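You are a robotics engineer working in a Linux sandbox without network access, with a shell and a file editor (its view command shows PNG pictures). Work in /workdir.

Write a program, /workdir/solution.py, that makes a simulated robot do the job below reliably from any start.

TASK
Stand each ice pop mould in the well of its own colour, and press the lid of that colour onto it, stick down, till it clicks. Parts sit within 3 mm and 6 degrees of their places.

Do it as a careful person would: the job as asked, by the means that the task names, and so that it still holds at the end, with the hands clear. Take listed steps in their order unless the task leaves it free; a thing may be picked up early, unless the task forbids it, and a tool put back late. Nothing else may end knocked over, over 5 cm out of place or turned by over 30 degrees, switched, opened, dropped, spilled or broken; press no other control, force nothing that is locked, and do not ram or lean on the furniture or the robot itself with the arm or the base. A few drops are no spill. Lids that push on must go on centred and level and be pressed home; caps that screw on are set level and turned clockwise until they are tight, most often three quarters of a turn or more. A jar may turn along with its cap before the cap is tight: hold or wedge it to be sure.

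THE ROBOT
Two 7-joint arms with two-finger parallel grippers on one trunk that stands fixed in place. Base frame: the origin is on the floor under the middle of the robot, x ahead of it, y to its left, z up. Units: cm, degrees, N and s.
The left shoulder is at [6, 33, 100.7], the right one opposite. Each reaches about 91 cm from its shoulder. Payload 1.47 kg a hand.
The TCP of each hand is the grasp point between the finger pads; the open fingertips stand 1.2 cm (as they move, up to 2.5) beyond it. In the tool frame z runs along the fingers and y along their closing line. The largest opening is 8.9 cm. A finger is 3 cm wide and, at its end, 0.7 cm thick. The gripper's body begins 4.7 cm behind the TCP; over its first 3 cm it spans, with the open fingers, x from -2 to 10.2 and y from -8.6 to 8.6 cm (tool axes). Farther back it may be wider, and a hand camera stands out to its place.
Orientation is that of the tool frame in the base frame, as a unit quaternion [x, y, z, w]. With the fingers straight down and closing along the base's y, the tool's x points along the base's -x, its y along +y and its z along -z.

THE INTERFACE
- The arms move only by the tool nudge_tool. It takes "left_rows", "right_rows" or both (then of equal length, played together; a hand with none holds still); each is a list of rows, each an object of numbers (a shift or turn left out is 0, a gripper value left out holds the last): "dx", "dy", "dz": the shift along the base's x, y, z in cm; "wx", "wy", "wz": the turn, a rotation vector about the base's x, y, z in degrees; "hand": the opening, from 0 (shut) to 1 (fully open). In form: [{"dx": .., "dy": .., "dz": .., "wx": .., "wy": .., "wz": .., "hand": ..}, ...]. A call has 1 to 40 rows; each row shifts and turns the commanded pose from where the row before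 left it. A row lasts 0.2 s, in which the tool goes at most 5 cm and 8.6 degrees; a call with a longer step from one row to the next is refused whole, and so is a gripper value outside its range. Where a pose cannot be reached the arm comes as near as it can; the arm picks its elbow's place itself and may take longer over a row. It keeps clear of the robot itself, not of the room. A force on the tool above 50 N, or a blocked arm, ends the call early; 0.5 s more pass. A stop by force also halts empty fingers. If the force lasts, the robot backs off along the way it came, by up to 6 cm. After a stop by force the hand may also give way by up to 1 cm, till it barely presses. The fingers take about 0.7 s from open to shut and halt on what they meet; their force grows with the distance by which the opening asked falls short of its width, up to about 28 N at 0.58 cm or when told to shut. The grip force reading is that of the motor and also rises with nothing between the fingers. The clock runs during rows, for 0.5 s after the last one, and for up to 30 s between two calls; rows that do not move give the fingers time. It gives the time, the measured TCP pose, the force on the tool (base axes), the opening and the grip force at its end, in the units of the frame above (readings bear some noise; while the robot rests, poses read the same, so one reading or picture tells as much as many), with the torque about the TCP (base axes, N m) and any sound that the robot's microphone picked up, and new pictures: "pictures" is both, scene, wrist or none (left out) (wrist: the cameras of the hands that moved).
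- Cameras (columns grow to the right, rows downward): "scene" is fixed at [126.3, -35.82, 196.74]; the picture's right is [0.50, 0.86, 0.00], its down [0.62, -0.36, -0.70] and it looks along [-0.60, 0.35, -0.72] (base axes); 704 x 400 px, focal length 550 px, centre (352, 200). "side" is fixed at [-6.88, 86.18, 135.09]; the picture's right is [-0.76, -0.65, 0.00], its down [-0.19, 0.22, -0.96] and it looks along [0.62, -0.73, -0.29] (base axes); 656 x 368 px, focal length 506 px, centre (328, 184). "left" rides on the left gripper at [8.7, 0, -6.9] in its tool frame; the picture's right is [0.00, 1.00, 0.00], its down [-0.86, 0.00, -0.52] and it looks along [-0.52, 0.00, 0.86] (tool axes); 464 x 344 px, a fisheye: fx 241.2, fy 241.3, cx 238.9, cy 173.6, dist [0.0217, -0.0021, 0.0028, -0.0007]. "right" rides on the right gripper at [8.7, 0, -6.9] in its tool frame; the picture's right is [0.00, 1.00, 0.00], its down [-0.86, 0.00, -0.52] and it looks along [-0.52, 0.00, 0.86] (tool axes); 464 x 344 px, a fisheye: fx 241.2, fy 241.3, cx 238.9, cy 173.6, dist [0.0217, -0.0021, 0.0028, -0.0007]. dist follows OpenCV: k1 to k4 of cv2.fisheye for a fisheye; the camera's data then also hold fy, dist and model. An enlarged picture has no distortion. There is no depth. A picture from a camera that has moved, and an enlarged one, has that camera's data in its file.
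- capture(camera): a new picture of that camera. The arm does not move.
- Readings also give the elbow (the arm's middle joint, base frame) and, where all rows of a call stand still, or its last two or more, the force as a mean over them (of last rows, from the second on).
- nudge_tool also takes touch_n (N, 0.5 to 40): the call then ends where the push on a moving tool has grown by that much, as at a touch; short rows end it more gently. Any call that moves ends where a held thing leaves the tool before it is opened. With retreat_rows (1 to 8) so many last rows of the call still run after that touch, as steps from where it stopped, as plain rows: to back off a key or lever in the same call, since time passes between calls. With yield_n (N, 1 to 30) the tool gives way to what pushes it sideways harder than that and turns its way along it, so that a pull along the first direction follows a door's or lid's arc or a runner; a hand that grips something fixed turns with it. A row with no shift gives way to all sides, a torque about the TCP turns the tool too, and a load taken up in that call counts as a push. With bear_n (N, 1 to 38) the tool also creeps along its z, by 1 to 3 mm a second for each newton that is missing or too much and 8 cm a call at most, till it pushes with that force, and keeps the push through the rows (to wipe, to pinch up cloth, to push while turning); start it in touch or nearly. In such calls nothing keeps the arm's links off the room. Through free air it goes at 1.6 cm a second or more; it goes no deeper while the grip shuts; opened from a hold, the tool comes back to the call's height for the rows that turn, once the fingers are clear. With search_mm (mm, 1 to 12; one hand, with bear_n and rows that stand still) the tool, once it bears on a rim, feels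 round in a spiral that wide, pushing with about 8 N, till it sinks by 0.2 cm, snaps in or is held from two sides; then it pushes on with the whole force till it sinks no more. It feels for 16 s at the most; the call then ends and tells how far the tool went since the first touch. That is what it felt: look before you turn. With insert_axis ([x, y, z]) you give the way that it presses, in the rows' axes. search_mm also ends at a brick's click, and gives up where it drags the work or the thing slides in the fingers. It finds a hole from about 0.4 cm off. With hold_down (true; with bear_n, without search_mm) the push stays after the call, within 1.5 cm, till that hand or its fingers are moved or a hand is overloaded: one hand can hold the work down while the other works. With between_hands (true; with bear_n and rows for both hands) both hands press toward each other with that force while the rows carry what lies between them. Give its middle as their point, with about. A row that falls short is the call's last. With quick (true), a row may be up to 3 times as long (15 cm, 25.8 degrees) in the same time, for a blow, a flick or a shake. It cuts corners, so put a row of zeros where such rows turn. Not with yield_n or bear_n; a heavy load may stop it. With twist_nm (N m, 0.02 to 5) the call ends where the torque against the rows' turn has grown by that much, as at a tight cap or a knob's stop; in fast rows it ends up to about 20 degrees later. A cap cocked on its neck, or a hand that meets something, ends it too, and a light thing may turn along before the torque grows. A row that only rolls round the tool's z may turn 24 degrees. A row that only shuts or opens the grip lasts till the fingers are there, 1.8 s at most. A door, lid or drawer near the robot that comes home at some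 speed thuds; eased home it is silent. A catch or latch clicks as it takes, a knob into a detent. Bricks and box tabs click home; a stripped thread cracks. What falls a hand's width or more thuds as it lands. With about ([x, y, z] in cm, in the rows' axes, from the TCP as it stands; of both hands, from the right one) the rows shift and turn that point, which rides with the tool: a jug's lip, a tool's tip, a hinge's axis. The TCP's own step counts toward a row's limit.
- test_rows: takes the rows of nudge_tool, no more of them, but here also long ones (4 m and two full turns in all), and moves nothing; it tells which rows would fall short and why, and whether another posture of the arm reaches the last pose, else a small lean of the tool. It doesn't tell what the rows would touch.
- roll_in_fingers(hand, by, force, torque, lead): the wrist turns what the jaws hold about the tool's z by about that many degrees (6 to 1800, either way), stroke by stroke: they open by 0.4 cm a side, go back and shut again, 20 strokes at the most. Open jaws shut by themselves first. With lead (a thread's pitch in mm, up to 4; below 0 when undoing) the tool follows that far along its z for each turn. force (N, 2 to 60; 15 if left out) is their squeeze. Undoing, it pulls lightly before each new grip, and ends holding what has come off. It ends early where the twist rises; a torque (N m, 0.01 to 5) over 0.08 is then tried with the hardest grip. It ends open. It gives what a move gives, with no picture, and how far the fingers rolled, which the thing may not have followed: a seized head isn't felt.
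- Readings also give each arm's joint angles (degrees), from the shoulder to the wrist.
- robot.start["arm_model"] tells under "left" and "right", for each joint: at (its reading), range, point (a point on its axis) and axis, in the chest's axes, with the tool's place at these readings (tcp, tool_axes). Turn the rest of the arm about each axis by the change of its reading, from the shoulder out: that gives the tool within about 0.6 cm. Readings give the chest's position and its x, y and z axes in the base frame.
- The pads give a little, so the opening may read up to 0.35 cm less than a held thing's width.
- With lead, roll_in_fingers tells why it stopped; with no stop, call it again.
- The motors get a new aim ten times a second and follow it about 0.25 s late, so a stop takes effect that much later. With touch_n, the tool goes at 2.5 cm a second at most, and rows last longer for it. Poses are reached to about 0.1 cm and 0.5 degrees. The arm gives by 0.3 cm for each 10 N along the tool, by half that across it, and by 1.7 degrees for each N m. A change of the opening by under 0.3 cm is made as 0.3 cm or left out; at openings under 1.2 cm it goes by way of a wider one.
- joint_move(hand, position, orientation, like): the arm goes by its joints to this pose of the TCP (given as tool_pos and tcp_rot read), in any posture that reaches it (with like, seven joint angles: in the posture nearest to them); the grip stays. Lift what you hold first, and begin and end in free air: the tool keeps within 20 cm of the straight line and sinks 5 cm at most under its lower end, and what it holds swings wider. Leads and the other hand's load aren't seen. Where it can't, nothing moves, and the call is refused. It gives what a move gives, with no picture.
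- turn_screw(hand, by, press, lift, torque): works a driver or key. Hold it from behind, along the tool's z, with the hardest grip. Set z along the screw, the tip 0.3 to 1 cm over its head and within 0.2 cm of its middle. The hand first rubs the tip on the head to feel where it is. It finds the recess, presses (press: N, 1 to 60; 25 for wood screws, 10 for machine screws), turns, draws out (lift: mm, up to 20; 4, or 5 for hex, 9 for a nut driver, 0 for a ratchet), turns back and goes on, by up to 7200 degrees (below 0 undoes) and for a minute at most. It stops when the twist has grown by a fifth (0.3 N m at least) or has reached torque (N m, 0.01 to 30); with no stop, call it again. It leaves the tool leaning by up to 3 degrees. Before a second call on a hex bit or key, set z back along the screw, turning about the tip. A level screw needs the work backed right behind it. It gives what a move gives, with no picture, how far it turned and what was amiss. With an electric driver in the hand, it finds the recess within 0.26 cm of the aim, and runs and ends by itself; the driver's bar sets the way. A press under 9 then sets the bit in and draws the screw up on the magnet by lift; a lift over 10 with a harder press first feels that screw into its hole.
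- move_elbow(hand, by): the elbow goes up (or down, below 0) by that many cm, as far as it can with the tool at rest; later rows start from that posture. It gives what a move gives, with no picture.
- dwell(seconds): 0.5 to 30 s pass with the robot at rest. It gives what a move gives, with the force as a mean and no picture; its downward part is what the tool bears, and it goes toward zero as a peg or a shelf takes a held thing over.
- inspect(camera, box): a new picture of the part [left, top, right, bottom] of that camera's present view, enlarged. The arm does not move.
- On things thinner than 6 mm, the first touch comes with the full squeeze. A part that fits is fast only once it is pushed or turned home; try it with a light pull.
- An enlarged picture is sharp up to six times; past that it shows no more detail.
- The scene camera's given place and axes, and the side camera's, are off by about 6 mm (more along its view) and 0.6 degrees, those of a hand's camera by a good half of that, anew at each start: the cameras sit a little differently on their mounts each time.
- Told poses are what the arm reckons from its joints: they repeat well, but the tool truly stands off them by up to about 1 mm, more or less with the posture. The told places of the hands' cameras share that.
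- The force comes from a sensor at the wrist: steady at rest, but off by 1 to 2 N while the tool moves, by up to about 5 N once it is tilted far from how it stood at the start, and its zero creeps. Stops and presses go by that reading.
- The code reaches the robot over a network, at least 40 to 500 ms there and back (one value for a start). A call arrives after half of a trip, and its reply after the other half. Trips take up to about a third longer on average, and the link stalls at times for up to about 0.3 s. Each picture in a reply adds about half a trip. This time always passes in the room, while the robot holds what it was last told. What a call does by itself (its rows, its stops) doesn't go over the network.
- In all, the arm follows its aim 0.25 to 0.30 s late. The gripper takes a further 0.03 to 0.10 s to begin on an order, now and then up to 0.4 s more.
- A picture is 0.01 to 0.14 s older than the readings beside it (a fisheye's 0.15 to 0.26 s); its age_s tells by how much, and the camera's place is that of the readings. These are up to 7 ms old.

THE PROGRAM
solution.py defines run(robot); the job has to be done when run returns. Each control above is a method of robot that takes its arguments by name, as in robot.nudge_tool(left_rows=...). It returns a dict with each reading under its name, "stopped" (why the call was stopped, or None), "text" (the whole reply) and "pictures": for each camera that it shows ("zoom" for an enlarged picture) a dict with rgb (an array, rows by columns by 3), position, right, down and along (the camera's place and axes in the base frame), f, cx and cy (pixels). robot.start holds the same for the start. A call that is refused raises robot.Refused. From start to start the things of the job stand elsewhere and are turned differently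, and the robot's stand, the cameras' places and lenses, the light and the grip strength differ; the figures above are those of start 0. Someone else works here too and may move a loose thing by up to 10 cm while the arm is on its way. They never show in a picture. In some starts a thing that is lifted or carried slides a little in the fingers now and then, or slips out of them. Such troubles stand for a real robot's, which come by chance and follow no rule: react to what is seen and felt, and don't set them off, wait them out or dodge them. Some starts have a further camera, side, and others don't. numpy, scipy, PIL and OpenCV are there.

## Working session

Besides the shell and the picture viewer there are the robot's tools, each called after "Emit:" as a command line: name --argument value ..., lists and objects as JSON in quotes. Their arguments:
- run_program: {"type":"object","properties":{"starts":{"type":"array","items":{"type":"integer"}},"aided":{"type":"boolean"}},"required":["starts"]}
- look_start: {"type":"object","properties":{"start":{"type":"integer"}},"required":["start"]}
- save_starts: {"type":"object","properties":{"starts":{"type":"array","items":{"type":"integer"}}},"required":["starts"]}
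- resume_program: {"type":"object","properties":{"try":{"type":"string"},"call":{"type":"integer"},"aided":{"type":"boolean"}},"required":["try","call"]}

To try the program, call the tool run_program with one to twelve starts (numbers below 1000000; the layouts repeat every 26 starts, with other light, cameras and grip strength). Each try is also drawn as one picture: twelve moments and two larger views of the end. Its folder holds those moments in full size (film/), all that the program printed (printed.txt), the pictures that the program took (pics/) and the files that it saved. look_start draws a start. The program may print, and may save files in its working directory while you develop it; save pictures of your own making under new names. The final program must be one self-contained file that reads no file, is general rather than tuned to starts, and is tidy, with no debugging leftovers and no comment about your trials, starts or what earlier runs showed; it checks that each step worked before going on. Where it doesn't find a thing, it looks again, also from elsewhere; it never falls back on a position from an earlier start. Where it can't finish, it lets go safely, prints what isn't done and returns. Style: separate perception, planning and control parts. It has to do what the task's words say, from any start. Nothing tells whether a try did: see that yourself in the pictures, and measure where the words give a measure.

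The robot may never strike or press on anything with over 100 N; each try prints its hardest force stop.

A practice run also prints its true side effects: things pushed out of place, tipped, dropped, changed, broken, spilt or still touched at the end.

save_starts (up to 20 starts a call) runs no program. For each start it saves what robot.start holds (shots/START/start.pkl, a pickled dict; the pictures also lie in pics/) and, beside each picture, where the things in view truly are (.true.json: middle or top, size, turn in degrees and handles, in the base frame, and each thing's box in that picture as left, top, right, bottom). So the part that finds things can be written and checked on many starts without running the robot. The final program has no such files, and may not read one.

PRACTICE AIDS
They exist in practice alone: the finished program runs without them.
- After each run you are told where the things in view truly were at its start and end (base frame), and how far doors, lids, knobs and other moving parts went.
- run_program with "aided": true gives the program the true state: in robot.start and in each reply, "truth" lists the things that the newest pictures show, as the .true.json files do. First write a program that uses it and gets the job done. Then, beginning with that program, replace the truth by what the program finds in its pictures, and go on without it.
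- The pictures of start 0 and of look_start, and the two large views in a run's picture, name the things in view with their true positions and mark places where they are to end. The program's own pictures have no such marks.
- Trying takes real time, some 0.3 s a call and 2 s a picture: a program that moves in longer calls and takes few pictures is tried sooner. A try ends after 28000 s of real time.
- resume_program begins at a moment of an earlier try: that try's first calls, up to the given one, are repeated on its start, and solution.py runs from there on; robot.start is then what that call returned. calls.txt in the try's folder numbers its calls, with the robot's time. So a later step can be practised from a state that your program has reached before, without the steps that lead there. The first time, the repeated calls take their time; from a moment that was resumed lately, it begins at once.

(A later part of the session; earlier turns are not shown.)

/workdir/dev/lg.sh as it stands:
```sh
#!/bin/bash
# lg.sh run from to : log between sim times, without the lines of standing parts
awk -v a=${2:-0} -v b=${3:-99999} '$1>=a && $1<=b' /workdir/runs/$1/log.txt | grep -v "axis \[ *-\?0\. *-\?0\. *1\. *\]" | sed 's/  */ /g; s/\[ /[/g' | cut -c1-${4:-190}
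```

```bash
cd /workdir; for n in 54 55 57 63; do echo "== $n"; dev/lg.sh 021_start$n 0 900 200 | grep "PLAN\|Setback\|missing\|loose\|drag\|set_on" | cut -c1-170 | head -60; done
```

```text
== 54
 58.7 c33 parts: missing [] seated [] cpu 16.4
 58.7 c33 PLAN ('mould', 'pink') Fetch 1.61 left 2.76 [73.16 40.44 98.22] [0.88 0.39 0.26] [0.24 0.11 -0.97] [73.16 34.25 110.22] [1. 33. 0. 54. -6. 80. 25.] cpu 1.2
 81.2 c36 loose ('mould', 'pink') p16 (array([72.98, 40.32, 94.21]), 'moved', array([-0.18, -0.12, 0. ]), 'turned 3', 'axis', array([-0., 0., 1.])) 0.83 cpu 0.0
 93.2 c43 Setback: TEST drop of ('mould', 'pink').
 108.2 c54 parts: missing [] seated [] cpu 16.4
 108.2 c54 PLAN ('mould', 'pink') Drag ('left', array([81.51, 39.45, 94.31]), array([0.81, 0.47, 0.34]), array([0.3 , 0.17, -0.94]), array([-14.47, -17.91])) cpu 0.2
 131.6 c58 loose ('mould', 'pink') p23 (array([82.85, 40.54, 91.5 ]), 'moved', array([-0.56, 0.12, 0.12]), 'turned 178', 'axis', array([0.98, 0.21, 0.04])) 0.33 0.33 0.33
 131.6 c58 PLAN ('mould', 'pink') Drag ('left', array([80.88, 39.28, 94.43]), array([0.81, 0.47, 0.34]), array([0.3 , 0.17, -0.94]), array([-13.91, -18.03])) cpu 0.3
 135.5 c61 loose ('mould', 'pink') p25 (array([82.87, 40.53, 91.45]), 'moved', array([0.02, -0.01, -0.04]), 'turned 0', 'axis', array([0.98, 0.21, 0.04])) 0.96 cpu 0.0
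 143.8 c65 set_on F [-1.1 0.3 5. ]
 150.4 c66 dragged [67.05 21.45 95.09 -166.26 -44.63 -29.93] F [1.6 1.6 5.8]
 151.9 c67 PLAN ('mould', 'yellow') Fetch 0.50 left 2.76 [56.24 23.47 98.22] [0.1 0.96 0.26] [0.03 0.26 -0.97] [56.24 23.47 110.22] [18. 9. 0. 84. -15. 90. 102.] cpu 1.7
 155.5 c70 loose ('mould', 'yellow') p27 (array([56.14, 23.37, 94.21]), 'moved', array([-0.11, -0.11, 0. ]), 'turned 10', 'axis', array([-0., 0., 1.])) 0.92 cpu 0.1
 165.9 c76 Setback: TEST drop of ('mould', 'yellow').
 180.6 c87 parts: missing [] seated [] cpu 17.0
 180.6 c87 PLAN ('mould', 'pink') Fetch 5.36 left 4.25 [70.15 23.62 92.75] [-0.93 -0.35 0.03] [-0.03 -0.01 -1. ] [64.22 24.49 104.75] [8. 25. 0. 70. 1. 87. -151.] cpu 1.6
 207.3 c91 loose ('mould', 'pink') p34 (array([68.67, 23.15, 91.45]), 'moved', array([-0.43, 0.04, 0.07]), 'turned 179', 'axis', array([0.94, 0.34, 0.04])) 0.30 0.30 0.30
 207.3 c91 PLAN [('mould', 'pink'), ('mould', 'yellow')] NoneType None cpu 9.9
 207.3 c91 PLAN ('mould', 'pink') Drag ('left', array([68.62, 23.01, 95.05]), array([-0.5 , -0.87, -0. ]), array([0., 0., -1.]), array([-11.73, -6.64])) cpu 0.8
 222.6 c94 loose ('mould', 'pink') p36 (array([68.74, 23.16, 91.44]), 'moved', array([0.06, 0.01, -0.01]), 'turned 0', 'axis', array([0.94, 0.34, 0.05])) 0.81 cpu 0.0
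 228.8 c97 set_on F [1.2 0.1 4.4]
 232.9 c98 dragged [57.01 16.39 94.93 -89.5 155.51 0. ] F [0.6 0.6 4.1]
 234.4 c99 PLAN ('mould', 'pink') Fetch 2.21 right 4.25 [55.92 16. 93.16] [0.87 0.32 0.39] [0.36 0.13 -0.92] [55.92 16. 105.15] [47. 30. 0. 70. -12. 61. 31.] cpu 1.5
 241.9 c103 loose ('mould', 'pink') p38 (array([57.96, 17.24, 91.47]), 'moved', array([0.96, 0.72, 0.04]), 'turned 1', 'axis', array([0.93, 0.36, 0.04])) 0.74 cpu 0.0
 251.5 c107 PLAN ('mould', 'pink') Handover 0.99 2.76 [-0.47 0. -0.88] [59.82 1.89 115.08] [0.3 0.64 -0.71] [26. 7. 0. 95. 38. 47. -58.] cpu 0.4
 267.8 c116 PLAN ('mould', 'pink') Visit 0.12 [71.34 8.72 99.25] [0.46 -0.76 0.47] [0.24 -0.4 -0.88] [71.34 8.72 110.22] [15. 30. 0. 62. 21. 68. -49.] cpu 0.2
 280.2 c126 PLAN [('mould', 'yellow')] NoneType None cpu 8.3
 280.2 c126 PLAN ('lid', 'pink') Fetch 1.38 right 0.44 [54.12 -17.68 98.62] [0.76 -0.64 -0. ] [-0. 0. -1.] [56.94 -13.49 110.65] [21. 15. 0. 75. 0. 90. 61.] cpu 2.4
 296.3 c130 loose ('lid', 'pink') p46 (array([54.11, -17.89, 94.75]), 'moved', array([-0.01, -0.2 , -0.07]), 'turned 4', 'axis', array([0.01, -0. , 1. ])) 0.67 0.69 0.67 
 310.4 c136 Setback: TEST drop of ('lid', 'pink').
 328.9 c148 parts: missing [] seated [('mould', 'pink')] cpu 14.8
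 328.9 c148 PLAN ('lid', 'pink') Drag None cpu 1.5
 328.9 c148 PLAN [('mould', 'yellow')] NoneType None cpu 8.0
 328.9 c148 PLAN ('lid', 'pink') Fetch 2.93 right 1.38 [54.24 -24.68 94.18] [0.2 0.86 0.47] [0.11 0.46 -0.88] [56.02 -16.46 106.18] [8. -0. 0. 107. 29. 65. -79.] cpu 2.8
 359.4 c151 loose ('lid', 'pink') p53 (array([55.21, -21.76, 91.92]), 'moved', array([0.05, -0.05, 0.07]), 'turned 0', 'axis', array([-0.23, -0.95, 0.22])) 0.80 cpu 0.1
 369.5 c155 PLAN ('lid', 'pink') Handover 1.03 2.18 [0.47 0. 0.88] [55.53 -7.32 113.46] [0.27 0.58 -0.77] [18. -6. 0. 109. 36. 53. -63.] cpu 0.4
 385.1 c164 PLAN ('lid', 'pink') Visit 0.33 [71.38 8.68 102.9 ] [0.46 -0.76 0.47] [0.24 -0.4 -0.88] [65.76 10.77 111.6 ] [14. 16. 0. 81. 21. 64. -51.] cpu 0.2
 407.0 c179 PLAN [('mould', 'yellow')] NoneType None cpu 7.8
 407.0 c179 PLAN ('mould', 'yellow') Drag None cpu 3.2
 407.0 c179 PLAN ('mould', 'green') Fetch 0.42 left 2.76 [63.68 31.86 98.22] [0.7 -0.66 0.26] [0.19 -0.18 -0.97] [63.68 31.86 110.25] [-3. 11. 0. 84. 11. 74. -49.] cpu 3.
 423.9 c182 loose ('mould', 'green') p61 (array([63.65, 31.74, 94.2 ]), 'moved', array([-0.03, -0.12, -0. ]), 'turned 4', 'axis', array([0., 0., 1.])) 0.88 cpu 0.0
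 443.6 c191 PLAN [('mould', 'yellow')] NoneType None cpu 6.9
 443.6 c191 PLAN ('mould', 'yellow') Drag None cpu 2.9
 443.6 c191 PLAN ('mould', 'green') Fetch 0.38 left 2.76 [56.99 10.46 98.37] [0.48 -0.84 0.26] [0.13 -0.22 -0.97] [56.99 10.46 113.24] [20. 7. 0. 85. 10. 76. -41.] cpu 3.
 443.6 c193 loose ('mould', 'green') p63 (array([57.08, 10.24, 94.25]), 'moved', array([0.09, -0.22, -0.11]), 'turned 0', 'axis', array([-0., -0., 1.])) 0.87 cpu 0.0
 473.9 c201 PLAN [('mould', 'yellow')] NoneType None cpu 7.4
 473.9 c201 PLAN ('mould', 'yellow') Drag None cpu 3.0
 473.9 c201 PLAN ('mould', 'green') Fetch 0.39 left 2.76 [56.97 10.49 98.31] [0.48 -0.84 0.26] [0.12 -0.23 -0.97] [56.97 10.49 113.24] [20. 7. 0. 85. 10. 77. -42.] cpu 3.
 473.9 c203 loose ('mould', 'green') p65 (array([56.88, 10.46, 94.26]), 'moved', array([-0.09, -0.03, -0.04]), 'turned 1', 'axis', array([0., 0., 1.])) 0.87 cpu 0.0
 504.8 c211 PLAN [('mould', 'yellow')] NoneType None cpu 7.0
 504.8 c211 PLAN ('mould', 'yellow') Drag None cpu 3.0
 504.8 c211 PLAN ('mould', 'green') Fetch 0.39 left 2.76 [57.02 10.44 98.28] [0.48 -0.84 0.26] [0.13 -0.22 -0.97] [57.02 10.44 113.24] [20. 7. 0. 85. 10. 76. -41.] cpu 3.
 504.8 c213 loose ('mould', 'green') p67 (array([57. , 10.49, 94.23]), 'moved', array([-0.02, 0.05, -0.04]), 'turned 0', 'axis', array([-0., -0., 1.])) 0.87 cpu 0.0
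 535.3 c221 PLAN [('mould', 'yellow')] NoneType None cpu 7.1
 535.3 c221 PLAN ('mould', 'yellow') Drag None cpu 3.1
 535.3 c221 PLAN ('mould', 'green') Fetch 0.39 left 2.76 [56.98 10.52 98.33] [0.49 -0.83 0.26] [0.13 -0.22 -0.97] [56.98 10.52 113.24] [20. 7. 0. 85. 10. 76. -41.] cpu 3.
 535.3 c223 loose ('mould', 'green') p69 (array([56.9 , 10.52, 94.25]), 'moved', array([-0.08, 0. , -0.07]), 'turned 0', 'axis', array([-0., -0., 1.])) 0.87 cpu 0.1
 566.1 c231 PLAN [('mould', 'yellow')] NoneType None cpu 8.3
 566.1 c231 PLAN ('mould', 'yellow') Drag None cpu 3.8
 566.1 c231 PLAN ('mould', 'green') Fetch 0.40 left 2.76 [57.01 10.44 98.32] [0.49 -0.83 0.26] [0.13 -0.22 -0.97] [57.01 10.44 113.24] [20. 7. 0. 85. 10. 76. -41.] cpu 4.
== 55
 51.6 c33 parts: missing [] seated [] cpu 16.7
 51.6 c33 PLAN ('mould', 'pink') Fetch 0.79 left 2.76 [65.39 32.96 98.25] [-0.05 0.96 0.26] [-0.01 0.26 -0.97] [65.39 32.96 110.25] [6. 30. 0. 55. -15. 98. 98.] cpu 1.6
 73.3 c36 loose ('mould', 'pink') p16 (array([65.33, 32.81, 94.22]), 'moved', array([-0.06, -0.16, -0.02]), 'turned 12', 'axis', array([0., -0., 1.])) 0.89 cpu 0.0
 73.3 c36 PLAN ('mould', 'pink') Fetch 0.70 left 2.76 [65.33 32.81 98.23] [0.25 -0.93 0.26] [0.07 -0.25 -0.97] [65.33 32.81 110.25] [-6. 23. 0. 66. 15. 88. -81.] cpu 1.6
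 79.8 c39 loose ('mould', 'pink') p18 (array([65.27, 32.9 , 94.23]), 'moved', array([-0.06, 0.09, 0.01]), 'turned 0', 'axis', array([-0., 0., 1.])) 0.89 cpu 0.0
 90.8 c46 Setback: TEST drop of ('mould', 'pink').
 105.2 c57 parts: missing [] seated [] cpu 16.2
 105.2 c57 PLAN ('mould', 'pink') Drag ('left', array([56.83, 38.21, 95. ]), array([1., -0., -0.]), array([-0., 0., -1.]), array([4.57, -6.54])) cpu 1.5
 128.1 c61 loose ('mould', 'pink') p25 (array([56.78, 38.34, 91.51]), 'moved', array([0. , -0.01, 0.1 ]), 'turned 1', 'axis', array([-0.95, 0.32, 0.04])) 0.80 cpu 0.0
 133.7 c64 set_on F [0.2 -0.3 4.2]
 136.3 c65 dragged [61.37 31.71 94.99 -179.76 -1.62 0.72] F [-1.1 1. 6.7]
 137.6 c66 PLAN ('mould', 'red') Fetch 0.44 left 2.76 [63.17 42.43 98.25] [0.11 0.99 -0. ] [-0. -0. -1.] [63.17 35.65 110.25] [-3. 22. 0. 66. 0. 92. 81.] cpu 1.2
 141.1 c69 loose ('mould', 'red') p27 (array([62.67, 42.12, 94.33]), 'moved', array([-0.51, -0.31, 0.09]), 'turned 9', 'axis', array([0., 0., 1.])) 0.92 cpu 0.0
 153.1 c76 Setback: TEST drop of ('mould', 'red').
 166.0 c87 parts: missing [('mould', 'red')] seated [] cpu 15.9
 203.9 c101 parts: missing [('mould', 'red')] seated [] cpu 27.8
 203.9 c101 PLAN ('mould', 'pink') Fetch 2.65 left 4.25 [62.42 31.31 92.88] [0.95 -0.32 -0.04] [-0.04 0.01 -1. ] [62.42 31.31 104.8 ] [2. 20. 0. 78. -1. 85. -17.] cpu 1.0
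 239.1 c105 loose ('mould', 'pink') p40 (array([61.02, 31.95, 91.52]), 'moved', array([-0.33, 0.15, 0. ]), 'turned 1', 'axis', array([-0.95, 0.3 , 0.04])) 0.81 cpu 0.0
 246.8 c109 PLAN ('mould', 'pink') Handover 1.16 2.76 [-0.26 0. -0.97] [59.8 -2.9 113.37] [1. -0. -0.] [46. 6. 0. 114. -116. 53. -115.] cpu 0.5
 279.6 c120 PLAN ('mould', 'pink') Visit 0.25 [54.26 -1.47 99.29] [0.95 -0.16 0.26] [0.25 -0.04 -0.97] [59.35 -1.47 110.26] [34. 21. 0. 71. -11. 77. 45.] cpu 0.5
 293.0 c130 PLAN ('lid', 'pink') Fetch 1.67 right 0.44 [54.8 -18.08 98.65] [0.93 -0.36 -0. ] [-0. 0. -1.] [59.35 -12.19 110.63] [21. 22. 0. 65. -0. 93. 42.] cpu 2.8
 297.5 c133 loose ('lid', 'pink') p48 (array([54.78, -18.05, 94.75]), 'moved', array([-0.02, 0.03, -0.12]), 'turned 2', 'axis', array([0.01, 0. , 1. ])) 0.67 0.68 0.67 cp
 311.3 c140 Setback: TEST drop of ('lid', 'pink').
 328.5 c152 parts: missing [('mould', 'red')] seated [('mould', 'pink')] cpu 13.7
 366.0 c166 parts: missing [('mould', 'red')] seated [('mould', 'pink')] cpu 24.0
 366.0 c166 PLAN ('lid', 'pink') Drag None cpu 1.8
 366.0 c166 PLAN ('lid', 'pink') Fetch 3.24 right 5.27 [55.93 -16.55 93.35] [0.51 0.85 0.14] [0.07 0.12 -0.99] [59.46 -11.46 105.35] [20. 14. 0. 87. 5. 73. -41.] cpu 2.7
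 399.3 c169 loose ('lid', 'pink') p61 (array([55.86, -17.26, 91.83]), 'moved', array([0.03, 0.02, 0.01]), 'turned 0', 'axis', array([-0.5 , -0.84, 0.21])) 0.77 cpu 0.1
 409.1 c173 PLAN ('lid', 'pink') Handover 1.35 2.18 [-0.26 0. 0.97] [61.35 -4.17 111.72] [-0. 0.71 -0.71] [13. 18. 0. 82. 46. 74. -88.] cpu 1.0
 424.6 c182 PLAN ('lid', 'pink') Visit 0.77 [54.3 -1.48 102.77] [-0.95 0.16 -0.26] [0.25 -0.04 -0.97] [59.36 -1.48 111.46] [35. 23. 0. 67. -7. 77. -153.] cpu 0.9
 454.0 c198 PLAN ('mould', 'blue') Fetch 1.44 left 4.56 [55.58 24.08 98.25] [-0. -0.97 0.26] [-0. -0.26 -0.97] [59.35 24.08 110.23] [3. 12. 0. 81. 15. 86. -88.] cpu 4.0
 460.9 c201 loose ('mould', 'blue') p69 (array([55.58, 24.09, 94.26]), 'moved', array([0. , 0.01, 0.03]), 'turned 3', 'axis', array([-0., -0., 1.])) 0.81 cpu 0.0
 479.1 c210 PLAN ('mould', 'blue') Fetch 1.15 left 4.56 [65.44 9.83 98.28] [0.48 -0.84 0.26] [0.13 -0.22 -0.97] [65.44 9.83 110.23] [18. 25. 0. 65. 10. 79. -43.] cpu 4.6
 479.1 c212 loose ('mould', 'blue') p71 (array([65.5 , 9.8 , 94.25]), 'moved', array([0.06, -0.02, -0.02]), 'turned 0', 'axis', array([-0., -0., 1.])) 0.81 cpu 0.0
 499.0 c220 PLAN ('mould', 'blue') Fetch 1.15 left 4.56 [65.42 9.77 98.27] [0.48 -0.84 0.26] [0.13 -0.22 -0.97] [65.42 9.77 110.23] [18. 25. 0. 65. 10. 79. -43.] cpu 4.4
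 499.0 c222 loose ('mould', 'blue') p73 (array([65.41, 9.78, 94.25]), 'moved', array([-0.01, 0.01, -0. ]), 'turned 0', 'axis', array([-0., -0., 1.])) 0.81 cpu 0.0
 518.8 c230 PLAN ('mould', 'blue') Fetch 1.16 left 4.56 [65.38 9.77 98.26] [0.48 -0.84 0.26] [0.13 -0.23 -0.97] [65.38 9.77 110.23] [18. 25. 0. 65. 10. 79. -43.] cpu 4.2
 518.8 c232 loose ('mould', 'blue') p75 (array([65.37, 9.8 , 94.27]), 'moved', array([-0.01, 0.03, 0.03]), 'turned 0', 'axis', array([0., 0., 1.])) 0.81 cpu 0.0
 539.1 c240 PLAN ('mould', 'blue') Fetch 1.15 left 4.56 [65.35 9.77 98.3 ] [0.48 -0.84 0.26] [0.13 -0.22 -0.97] [65.35 9.77 110.23] [18. 25. 0. 66. 10. 78. -43.] cpu 4.5
 539.1 c242 loose ('mould', 'blue') p77 (array([65.38, 9.75, 94.28]), 'moved', array([0.03, -0.02, -0. ]), 'turned 0', 'axis', array([-0., -0., 1.])) 0.82 cpu 0.0
 558.9 c250 PLAN ('mould', 'blue') Fetch 1.17 left 4.56 [65.43 9.77 98.25] [0.49 -0.84 0.25] [0.12 -0.22 -0.97] [65.43 9.77 110.24] [18. 26. 0. 64. 10. 80. -43.] cpu 4.7
 558.9 c252 loose ('mould', 'blue') p79 (array([65.28, 9.81, 94.23]), 'moved', array([-0.16, 0.04, -0.01]), 'turned 0', 'axis', array([0.01, -0. , 1. ])) 0.81 cpu 0.1
 579.5 c260 PLAN ('mould', 'blue') Fetch 1.16 left 4.56 [65.35 9.86 98.14] [0.49 -0.84 0.25] [0.12 -0.22 -0.97] [65.35 9.86 110.23] [18. 25. 0. 64. 10. 79. -43.] cpu 5.6
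 579.5 c262 loose ('mould', 'blue') p81 (array([65.33, 9.94, 94.19]), 'moved', array([-0.02, 0.08, 0.06]), 'turned 0', 'axis', array([0.01, -0. , 1. ])) 0.81 cpu 0.1
 600.9 c270 PLAN ('mould', 'blue') Fetch 1.16 left 4.56 [65.39 9.77 98.29] [0.48 -0.84 0.26] [0.13 -0.23 -0.96] [65.39 9.77 110.24] [18. 25. 0. 65. 11. 79. -44.] cpu 5.3
 600.9 c272 loose ('mould', 'blue') p83 (array([65.43, 9.7 , 94.29]), 'moved', array([0.04, -0.07, 0.01]), 'turned 0', 'axis', array([0., 0., 1.])) 0.81 cpu 0.1
 621.9 c280 PLAN ('mould', 'blue') Fetch 1.16 left 4.56 [65.3 9.79 98.28] [0.48 -0.84 0.26] [0.13 -0.23 -0.97] [65.3 9.79 110.23] [18. 25. 0. 65. 10. 79. -44.] cpu 5.1
 621.9 c282 loose ('mould', 'blue') p85 (array([65.35, 9.82, 94.24]), 'moved', array([0.05, 0.03, -0.03]), 'turned 0', 'axis', array([0., 0., 1.])) 0.81 cpu 0.1
 642.5 c290 PLAN ('mould', 'blue') Fetch 1.17 left 4.56 [65.37 9.76 98.24] [0.49 -0.83 0.26] [0.13 -0.22 -0.97] [65.37 9.76 110.23] [18. 25. 0. 65. 10. 79. -43.] cpu 5.3
 642.5 c292 loose ('mould', 'blue') p87 (array([65.33, 9.77, 94.22]), 'moved', array([-0.04, 0.01, -0.01]), 'turned 0', 'axis', array([0., 0., 1.])) 0.81 cpu 0.1
 663.2 c300 PLAN ('mould', 'blue') Fetch 1.17 left 4.56 [65.33 9.82 98.22] [0.48 -0.84 0.26] [0.12 -0.23 -0.97] [65.33 9.82 110.23] [18. 25. 0. 65. 10. 79. -44.] cpu 5.2
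 663.2 c302 loose ('mould', 'blue') p89 (array([65.33, 9.88, 94.22]), 'moved', array([0. , 0.06, 0.01]), 'turned 0', 'axis', array([0., 0., 1.])) 0.81 cpu 0.0
 683.9 c310 PLAN ('mould', 'blue') Fetch 1.17 left 4.56 [65.32 9.83 98.16] [0.49 -0.83 0.26] [0.13 -0.22 -0.97] [65.32 9.83 110.23] [18. 25. 0. 65. 10. 79. -43.] cpu 5.2
 683.9 c312 loose ('mould', 'blue') p91 (array([65.29, 9.83, 94.21]), 'moved', array([-0.03, 0. , 0.07]), 'turned 0', 'axis', array([0., -0., 1.])) 0.81 cpu 0.1
 704.6 c320 PLAN ('mould', 'blue') Fetch 1.17 left 4.56 [65.42 9.78 97.85] [0.48 -0.84 0.26] [0.13 -0.22 -0.97] [65.42 9.78 110.23] [18. 25. 0. 65. 10. 79. -43.] cpu 5.0
 704.6 c322 loose ('mould', 'blue') p93 (array([65.42, 9.77, 94.06]), 'moved', array([-0. , -0. , 0.23]), 'turned 0', 'axis', array([0., -0., 1.])) 0.78 cpu 0.0
 725.2 c330 PLAN ('mould', 'blue') Fetch 1.17 left 4.56 [65.32 9.79 98.01] [0.48 -0.84 0.26] [0.13 -0.22 -0.97] [65.32 9.79 110.23] [18. 25. 0. 65. 10. 79. -43.] cpu 5.4
< truncated lines 121-126 >
...[55.32 -7.26 98.26] [0.53 -0.85 -0. ] [-0. 0. -1.] [55.32 -7.26 110.26] [28. 17. 0. 72. 0. 90. 86.] cpu 2.2
 85.2 c37 loose ('mould', 'pink') p16 (array([55.4 , -7.31, 94.26]), 'moved', array([0.08, -0.05, 0.01]), 'turned 6', 'axis', array([0., 0., 1.])) 0.86 cpu 0.0
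 96.7 c43 Setback: TEST drop of ('mould', 'pink').
 114.8 c55 parts: missing [] seated [] cpu 17.2
 114.8 c55 PLAN ('mould', 'pink') Drag ('right', array([48.73, 0.98, 95.01]), array([0.5 , 0.87, -0. ]), array([-0., -0., -1.]), array([4.73, -4.64])) cpu 3.4
 139.2 c58 loose ('mould', 'pink') p23 (array([48.95, 1. , 91.54]), 'moved', array([0.17, 0.16, 0.12]), 'turned 179', 'axis', array([-0.92, 0.38, 0.04])) 0.32 0.32 0.32 0
 139.2 c58 PLAN ('mould', 'pink') Drag ('left', array([49.01, 0.86, 95.13]), array([-0.5 , -0.87, -0. ]), array([0., 0., -1.]), array([4.55, -4.79])) cpu 3.6
 150.8 c62 loose ('mould', 'pink') p25 (array([48.71, 0.93, 91.54]), 'moved', array([-0.24, -0.07, 0. ]), 'turned 0', 'axis', array([-0.92, 0.39, 0.04])) 0.84 cpu 0.0
 157.9 c65 set_on F [-0.3 -0.1 4. ]
 160.4 c66 dragged [53.28 -3.9 94.93 89.3 -156.28 -0.18] F [-1.6 1.4 5.7]
 161.9 c67 PLAN ('mould', 'green') Fetch 0.42 right 2.76 [51.47 4.97 98.26] [0.54 0.8 0.26] [0.14 0.21 -0.97] [53.51 4.97 110.26] [37. 15. 0. 81. 5. 71. -20.] cpu 2.7
 170.8 c71 loose ('mould', 'green') p27 (array([51.48, 4.84, 94.26]), 'moved', array([0.02, -0.13, 0.01]), 'turned 2', 'axis', array([0., -0., 1.])) 0.85 cpu 0.0
 183.9 c78 Setback: TEST drop of ('mould', 'green').
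 201.8 c90 parts: missing [] seated [] cpu 17.5
 201.8 c90 PLAN ('mould', 'pink') Fetch 2.10 left 4.25 [54.31 -4.41 92.91] [0.92 -0.39 -0.04] [-0.03 0.01 -1. ] [54.31 -4.41 104.8 ] [38. 32. 0. 59. 1. 91. 15.] cpu 1.5
 228.1 c94 loose ('mould', 'pink') p34 (array([53.13, -3.78, 91.58]), 'moved', array([-0.14, 0.08, 0.04]), 'turned 1', 'axis', array([-0.91, 0.41, 0.04])) 0.79 cpu 0.0
 237.4 c98 PLAN ('mould', 'pink') Handover 0.79 2.76 [-0. 0. -1.] [55.51 -2.25 114.79] [-0. -0.42 -0.91] [27. 18. 0. 71. 22. 80. 116.] cpu 0.4
 255.3 c107 PLAN ('mould', 'pink') Visit 0.22 [49.89 -16.39 99.3 ] [0.01 1. 0. ] [-0. 0. -1.] [53.51 -16.39 110.26] [19. 6. 0. 88. 0. 86. -70.] cpu 0.4
 272.9 c119 PLAN [('mould', 'green')] NoneType None cpu 5.6
 272.9 c119 PLAN ('lid', 'pink') Fetch 1.47 right 0.44 [52.68 -48. 98.66] [1. 0.05 -0. ] [-0. -0. -1.] [53.51 -41.79 110.65] [-11. 2. 0. 92. 0. 86. -13.] cpu 3.0
 284.3 c122 loose ('lid', 'pink') p42 (array([52.73, -48.09, 94.78]), 'moved', array([0.05, -0.09, -0.09]), 'turned 1', 'axis', array([0.01, 0. , 1. ])) 0.75 cpu 0.1
 297.7 c129 Setback: TEST drop of ('lid', 'pink').
 314.8 c141 parts: missing [] seated [('mould', 'pink')] cpu 14.5
 314.8 c141 PLAN [('mould', 'green')] NoneType None cpu 5.5
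 314.8 c141 PLAN ('lid', 'pink') Fetch 1.49 right 0.44 [56.98 -48.99 98.65] [0.84 0.55 -0. ] [-0. -0. -1.] [56.98 -41.79 110.65] [-10. 9. 0. 83. 0. 88. -43.] cpu 2.8
 341.1 c144 loose ('lid', 'pink') p49 None 0.08 0.08 0.08 0.19 0.12 cpu 5.1
 341.1 c144 Setback: the pink lid isn't seen where it was.
 364.6 c156 parts: missing [] seated [('mould', 'pink')] cpu 14.3
 364.6 c156 PLAN ('lid', 'pink') Drag ('right', array([57.69, -48.74, 96.07]), array([0., 1., -0.]), array([-0., -0., -1.]), array([-4.18, 3.93])) cpu 0.7
 383.9 c159 loose ('lid', 'pink') p56 (array([58.05, -50.37, 91.78]), 'moved', array([0.36, -2.64, -0.06]), 'turned 166', 'axis', array([0.31, -0.93, 0.2 ])) 0.10 0.10 0.
 383.9 c159 PLAN ('lid', 'pink') Drag ('right', array([58.19, -49.52, 96. ]), array([0.5 , 0.87, -0. ]), array([-0., -0., -1.]), array([-4.54, 6.57])) cpu 0.9
 394.4 c162 loose ('lid', 'pink') p58 (array([58.06, -50.33, 91.84]), 'moved', array([0.01, 0.04, 0.06]), 'turned 0', 'axis', array([0.32, -0.93, 0.21])) 0.79 cpu 0.1
 401.3 c165 set_on F [2.3 0. 4.6]
 404.8 c166 dragged [53.67 -42.77 95.7 -155.71 -90.08 0.54] F [0.1 -0.1 -0.1]
 406.3 c167 PLAN [('mould', 'green')] NoneType None cpu 5.1
 406.3 c167 PLAN ('lid', 'pink') Fetch 3.11 right 1.38 [54.97 -46.69 94.17] [-0.29 0.83 0.47] [-0.15 0.44 -0.88] [54.97 -46.69 106.17] [-26. 23. 0. 72. 20. 105. -133.] cp
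 415.9 c169 Setback: the pink lid is no longer where it was.
 460.3 c195 parts: missing [] seated [('mould', 'pink')] cpu 22.9
 460.3 c195 PLAN [('mould', 'green')] NoneType None cpu 5.1
 460.3 c195 PLAN ('lid', 'pink') Fetch 3.06 right 5.27 [58.03 -49.46 93.38] [-0.32 0.94 0.14] [-0.04 0.13 -0.99] [58.03 -40.84 105.38] [-12. 13. 0. 86. 7. 85. -121.] cpu 
 492.4 c198 loose ('lid', 'pink') p72 (array([58.02, -50.34, 91.82]), 'moved', array([0.1 , 0.07, -0.02]), 'turned 0', 'axis', array([0.31, -0.93, 0.21])) 0.76 cpu 0.1
 503.8 c202 PLAN ('lid', 'pink') Handover 1.23 2.18 [-0.47 0. 0.88] [55.51 -3.9 113.53] [-0. 0.34 -0.94] [23. 13. 0. 77. 19. 82. -68.] cpu 0.9
 520.0 c211 PLAN ('lid', 'pink') Visit 0.40 [50.04 -16.44 102.9 ] [0. 0.88 -0.47] [-0. -0.47 -0.88] [53.51 -16.44 111.6 ] [39. 31. 0. 59. 22. 73. 126.] cpu 0.7
 541.3 c226 PLAN [('mould', 'green')] NoneType None cpu 6.7
 541.3 c226 PLAN ('mould', 'green') Drag ('left', array([61.37, 8.4 , 96.81]), array([0.5 , 0.87, -0. ]), array([-0., -0., -1.]), array([-7.79, -6.07])) cpu 1.4
 552.3 c229 loose ('mould', 'green') p80 (array([61.13, 8.25, 92.28]), 'moved', array([-0.16, -0.03, -0.04]), 'turned 180', 'axis', array([0.86, 0.5 , 0.04])) 0.48 0.48 0
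 552.3 c229 PLAN [('mould', 'green')] NoneType None cpu 5.5
 552.3 c229 PLAN ('mould', 'green') Drag ('left', array([61.06, 8.12, 96.77]), array([-0.5 , -0.87, -0. ]), array([0., 0., -1.]), array([-7.63, -6.04])) cpu 1.5
 566.7 c232 loose ('mould', 'green') p82 (array([64.79, 10.62, 92.26]), 'moved', array([3.66, 2.37, -0.02]), 'turned 0', 'axis', array([0.86, 0.5 , 0.04])) 0.45 0.46 0.36
 566.7 c232 PLAN [('mould', 'green')] NoneType None cpu 6.5
 566.7 c232 PLAN ('mould', 'green') Drag None cpu 2.5
 566.7 c232 PLAN ('mould', 'blue') Fetch 1.20 right 4.56 [63.2 -2.11 98.26] [0.74 0.67 -0. ] [-0. -0. -1.] [57.92 -4.96 110.25] [28. 27. 0. 59. 0. 94. -14.] cpu 6.9
 591.3 c236 loose ('mould', 'blue') p84 (array([63.35, -2.22, 94.28]), 'moved', array([0.15, -0.11, 0.03]), 'turned 3', 'axis', array([0., 0., 1.])) 0.96 cpu 0.0
 610.7 c245 PLAN [('mould', 'green')] NoneType None cpu 5.8
 610.7 c245 PLAN ('mould', 'green') Drag None cpu 2.1
 610.7 c245 PLAN ('mould', 'blue') Fetch 0.59 right 4.56 [53.54 0.23 98.29] [0.5 0.87 0. ] [0. -0. -1.] [53.54 0.23 110.26] [35. 24. 0. 64. -0. 93. -25.] cpu 8.9
 610.7 c247 loose ('mould', 'blue') p86 (array([53.58, 0.25, 94.25]), 'moved', array([0.04, 0.02, -0.02]), 'turned 0', 'axis', array([-0., 0., 1.])) 0.83 cpu 0.0
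 644.2 c255 PLAN [('mould', 'green')] NoneType None cpu 6.0
 644.2 c255 PLAN ('mould', 'green') Drag None cpu 2.2
== 63
 73.2 c33 parts: missing [] seated [] cpu 16.1
 73.2 c33 PLAN ('mould', 'pink') Fetch 1.41 right 4.56 [61. 11.5 98.27] [0.44 0.76 0.47] [0.24 0.41 -0.88] [61. 11.5 110.27] [36. 28. 0. 67. 13. 60. -28.] cpu 2.5
 100.5 c37 loose ('mould', 'pink') p16 (array([60.89, 11.38, 94.29]), 'moved', array([-0.11, -0.12, 0.04]), 'turned 1', 'axis', array([0., -0., 1.])) 0.94 cpu 0.1
 117.8 c44 Setback: TEST drop of ('mould', 'pink').
 140.7 c56 parts: missing [('mould', 'red')] seated [] cpu 14.6
 186.7 c70 parts: missing [('mould', 'red')] seated [] cpu 29.6
 186.7 c70 PLAN ('mould', 'pink') Drag None cpu 1.5
 186.7 c70 PLAN ('mould', 'pink') Fetch 2.71 left 4.25 [52.07 17.17 92.8 ] [0.93 -0.36 -0.03] [-0.03 0.01 -1. ] [60.9 11.59 104.8 ] [21. 26. 0. 69. -0. 87. 0.] cpu 1.0
 224.0 c74 loose ('mould', 'pink') p29 (array([51.12, 17.62, 91.49]), 'moved', array([0.11, -0.07, 0.07]), 'turned 1', 'axis', array([-0.92, 0.38, 0.04])) 0.76 cpu 0.0
 237.7 c78 PLAN ('mould', 'pink') Handover 1.19 2.76 [0. 0. -1.] [60.3 -2.9 113.39] [1. -0. -0.] [45. 7. 0. 114. -117. 53. -115.] cpu 0.3
 263.5 c89 PLAN ('mould', 'pink') Visit 0.41 [58.31 -20.36 99.26] [0.72 -0.7 -0. ] [0. 0. -1.] [58.31 -20.36 110.27] [13. 13. 0. 78. 0. 88. 58.] cpu 0.2
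 279.7 c99 PLAN ('lid', 'pink') Fetch 2.69 right 0.44 [59.16 -47.78 98.67] [1. -0.02 -0. ] [-0. 0. -1.] [59.85 -41.55 110.66] [-9. 15. 0. 75. 0. 90. -8.] cpu 2.0
 286.3 c102 loose ('lid', 'pink') p37 (array([59.12, -47.85, 94.82]), 'moved', array([-0.04, -0.07, -0.06]), 'turned 5', 'axis', array([0., 0., 1.])) 0.78 cpu 0.1
 301.0 c108 Setback: TEST drop of ('lid', 'pink').
 321.0 c120 parts: missing [('mould', 'red')] seated [('mould', 'pink')] cpu 13.4
 364.8 c134 parts: missing [('mould', 'red')] seated [('mould', 'pink')] cpu 25.7
 364.8 c134 PLAN ('lid', 'pink') Drag None cpu 0.8
 364.8 c134 PLAN ('lid', 'pink') Fetch 4.54 right 5.27 [57.02 -42.17 93.39] [0.6 -0.79 0.14] [0.08 -0.11 -0.99] [60.11 -42.15 105.39] [-7. 9. 0. 93. -6. 72. 47.] cpu 2.0
 398.3 c137 loose ('lid', 'pink') p50 (array([56.93, -41.62, 91.83]), 'moved', array([0.18, -0.05, -0.03]), 'turned 2', 'axis', array([-0.63, 0.75, 0.21])) 0.72 cpu 0.1
 410.1 c141 PLAN ('lid', 'pink') Handover 2.47 2.18 [0.47 0. 0.88] [60.09 -3.78 111.75] [0.3 0.64 -0.71] [20. 4. 0. 103. 43. 47. -68.] cpu 0.4
 430.1 c150 PLAN ('lid', 'pink') Visit 1.58 [58.23 -20.53 102.87] [0.63 -0.62 0.47] [0.34 -0.32 -0.88] [54.04 -16.24 111.61] [46. 21. 0. 75. -1. 56. 2.] cpu 0.3
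 466.4 c170 PLAN ('mould', 'green') Fetch 0.85 right 4.56 [57.58 4.41 98.27] [0.63 0.73 0.26] [0.17 0.2 -0.97] [59.85 4.41 110.26] [33. 27. 0. 64. 4. 75. -17.] cpu 5.3
 478.7 c174 loose ('mould', 'green') p58 (array([57.52, 4.26, 94.24]), 'moved', array([-0.06, -0.15, -0.01]), 'turned 6', 'axis', array([0., -0., 1.])) 0.86 cpu 0.0
 501.1 c183 PLAN ('mould', 'green') Fetch 0.66 right 4.56 [59.87 0.43 98.3 ] [0.48 0.84 0.26] [0.13 0.22 -0.97] [59.87 0.43 110.26] [29. 22. 0. 70. 8. 75. -32.] cpu 4.7
 501.1 c185 loose ('mould', 'green') p60 (array([59.95, 0.42, 94.31]), 'moved', array([0.08, -0.01, 0.02]), 'turned 0', 'axis', array([0., -0., 1.])) 0.85 cpu 0.0
 525.8 c193 PLAN ('mould', 'green') Fetch 0.66 right 4.56 [59.9 0.4 98.29] [0.48 0.84 0.26] [0.13 0.22 -0.97] [59.9 0.4 110.26] [29. 22. 0. 69. 8. 76. -32.] cpu 4.7
 525.8 c195 loose ('mould', 'green') p62 (array([59.92, 0.39, 94.27]), 'moved', array([0.02, -0.01, -0. ]), 'turned 0', 'axis', array([0., 0., 1.])) 0.87 cpu 0.0
 550.6 c203 PLAN ('mould', 'green') Fetch 0.66 right 4.56 [59.86 0.47 98.32] [0.49 0.83 0.26] [0.13 0.22 -0.97] [59.86 0.47 110.26] [29. 22. 0. 69. 8. 75. -32.] cpu 4.8
 550.6 c205 loose ('mould', 'green') p64 (array([59.87, 0.51, 94.3 ]), 'moved', array([0. , 0.04, -0.01]), 'turned 0', 'axis', array([0., -0., 1.])) 0.85 cpu 0.0
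 575.7 c213 PLAN ('mould', 'green') Fetch 0.66 right 4.56 [59.91 0.51 98.28] [0.49 0.83 0.26] [0.13 0.22 -0.97] [59.91 0.51 110.27] [29. 22. 0. 70. 8. 75. -32.] cpu 5.5
 575.7 c215 loose ('mould', 'green') p66 (array([59.91, 0.44, 94.28]), 'moved', array([0. , -0.07, 0.01]), 'turned 0', 'axis', array([-0., 0., 1.])) 0.85 cpu 0.0
 601.2 c223 PLAN ('mould', 'green') Fetch 0.67 right 4.56 [59.96 0.44 98.27] [0.48 0.84 0.26] [0.12 0.23 -0.97] [59.96 0.44 110.27] [29. 23. 0. 69. 8. 76. -33.] cpu 6.1
 601.2 c225 loose ('mould', 'green') p68 (array([59.88, 0.49, 94.27]), 'moved', array([-0.08, 0.05, 0.01]), 'turned 1', 'axis', array([0., -0., 1.])) 0.88 cpu 0.0
 627.8 c233 PLAN ('mould', 'green') Fetch 0.67 right 4.56 [59.91 0.49 98.24] [0.48 0.84 0.26] [0.13 0.23 -0.97] [59.91 0.49 110.27] [29. 23. 0. 69. 8. 76. -32.] cpu 5.9
 627.8 c235 loose ('mould', 'green') p70 (array([59.94, 0.42, 94.28]), 'moved', array([0.03, -0.07, 0.06]), 'turned 0', 'axis', array([0., -0., 1.])) 0.83 cpu 0.1
 653.9 c243 PLAN ('mould', 'green') Fetch 0.67 right 4.56 [59.89 0.46 98.11] [0.49 0.84 0.26] [0.13 0.22 -0.97] [59.89 0.46 110.27] [29. 22. 0. 70. 7. 75. -32.] cpu 5.2
 653.9 c245 loose ('mould', 'green') p72 (array([59.94, 0.44, 94.21]), 'moved', array([0.05, -0.02, 0.11]), 'turned 0', 'axis', array([-0., 0., 1.])) 0.86 cpu 0.0
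 679.8 c253 PLAN ('mould', 'green') Fetch 0.68 right 4.56 [59.94 0.46 98.22] [0.48 0.84 0.26] [0.13 0.23 -0.97] [59.94 0.46 110.27] [29. 22. 0. 69. 8. 75. -32.] cpu 5.6
 679.8 c255 loose ('mould', 'green') p74 (array([59.85, 0.55, 94.28]), 'moved', array([-0.09, 0.09, 0.07]), 'turned 1', 'axis', array([0., -0., 1.])) 0.84 cpu 0.1
 705.9 c263 PLAN ('mould', 'green') Fetch 0.68 right 4.56 [59.87 0.45 98.36] [0.48 0.84 0.25] [0.13 0.22 -0.97] [59.87 0.45 110.27] [29. 23. 0. 69. 8. 76. -32.] cpu 5.6
 705.9 c265 loose ('mould', 'green') p76 (array([59.85, 0.43, 94.33]), 'moved', array([-0.02, -0.02, -0.02]), 'turned 0', 'axis', array([0., 0., 1.])) 0.86 cpu 0.1
 731.9 c273 PLAN ('mould', 'green') Fetch 0.68 right 4.56 [59.89 0.47 98.36] [0.48 0.84 0.26] [0.13 0.22 -0.97] [59.89 0.47 110.27] [29. 22. 0. 70. 8. 75. -32.] cpu 5.4
 731.9 c275 loose ('mould', 'green') p78 (array([59.96, 0.42, 94.31]), 'moved', array([0.07, -0.05, -0.04]), 'turned 0', 'axis', array([-0., 0., 1.])) 0.85 cpu 0.1
 757.9 c283 PLAN ('mould', 'green') Fetch 0.68 right 4.56 [59.84 0.55 98.24] [0.48 0.84 0.26] [0.13 0.22 -0.97] [59.84 0.55 110.26] [29. 22. 0. 69. 8. 76. -32.] cpu 5.7
 757.9 c285 loose ('mould', 'green') p80 (array([59.84, 0.48, 94.27]), 'moved', array([0. , -0.07, 0.05]), 'turned 0', 'axis', array([0., 0., 1.])) 0.86 cpu 0.0
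 783.5 c293 PLAN ('mould', 'green') Fetch 0.69 right 4.56 [59.86 0.39 98.26] [0.49 0.83 0.26] [0.13 0.22 -0.97] [59.86 0.39 110.26] [29. 22. 0. 70. 8. 75. -32.] cpu 5.8
 783.5 c295 loose ('mould', 'green') p82 (array([59.87, 0.37, 94.25]), 'moved', array([0.01, -0.02, 0. ]), 'turned 0', 'axis', array([0., -0., 1.])) 0.86 cpu 0.1
 811.2 c304 PLAN ('mould', 'green') Fetch 0.66 right 4.56 [59.85 0.48 98.38] [0.48 0.84 0.26] [0.13 0.22 -0.97] [59.85 0.48 110.27] [29. 22. 0. 70. 8. 75. -32.] cpu 5.8
 811.2 c306 loose ('mould', 'green') p84 (array([59.91, 0.38, 94.31]), 'moved', array([0.06, -0.1 , -0.05]), 'turned 0', 'axis', array([-0., 0., 1.])) 0.86 cpu 0.1
 837.7 c314 PLAN ('mould', 'green') Fetch 0.66 right 4.56 [59.94 0.42 98.27] [0.48 0.84 0.26] [0.13 0.23 -0.97] [59.94 0.42 110.27] [29. 22. 0. 69. 8. 75. -32.] cpu 5.9
 837.7 c316 loose ('mould', 'green') p86 (array([59.84, 0.46, 94.3 ]), 'moved', array([-0.1 , 0.04, 0.04]), 'turned 0', 'axis', array([0., -0., 1.])) 0.84 cpu 0.1
 864.0 c324 PLAN ('mould', 'green') Fetch 0.66 right 4.56 [59.92 0.46 98.26] [0.48 0.84 0.26] [0.13 0.22 -0.97] [59.92 0.46 110.27] [29. 22. 0. 69. 8. 75. -32.] cpu 6.1
 864.0 c326 loose ('mould', 'green') p88 (array([59.93, 0.38, 94.27]), 'moved', array([0.01, -0.08, 0.02]), 'turned 0', 'axis', array([-0., 0., 1.])) 0.86 cpu 0.1
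 890.4 c334 PLAN ('mould', 'green') Fetch 0.66 right 4.56 [59.9 0.49 98.35] [0.48 0.84 0.25] [0.13 0.22 -0.97] [59.9 0.49 110.28] [29. 22. 0. 69. 7. 75. -32.] cpu 5.4
 890.4 c336 loose ('mould', 'green') p90 (array([59.85, 0.38, 94.31]), 'moved', array([-0.05, -0.12, -0.03]), 'turned 0', 'axis', array([-0., 0., 1.])) 0.86 cpu 0.0
```

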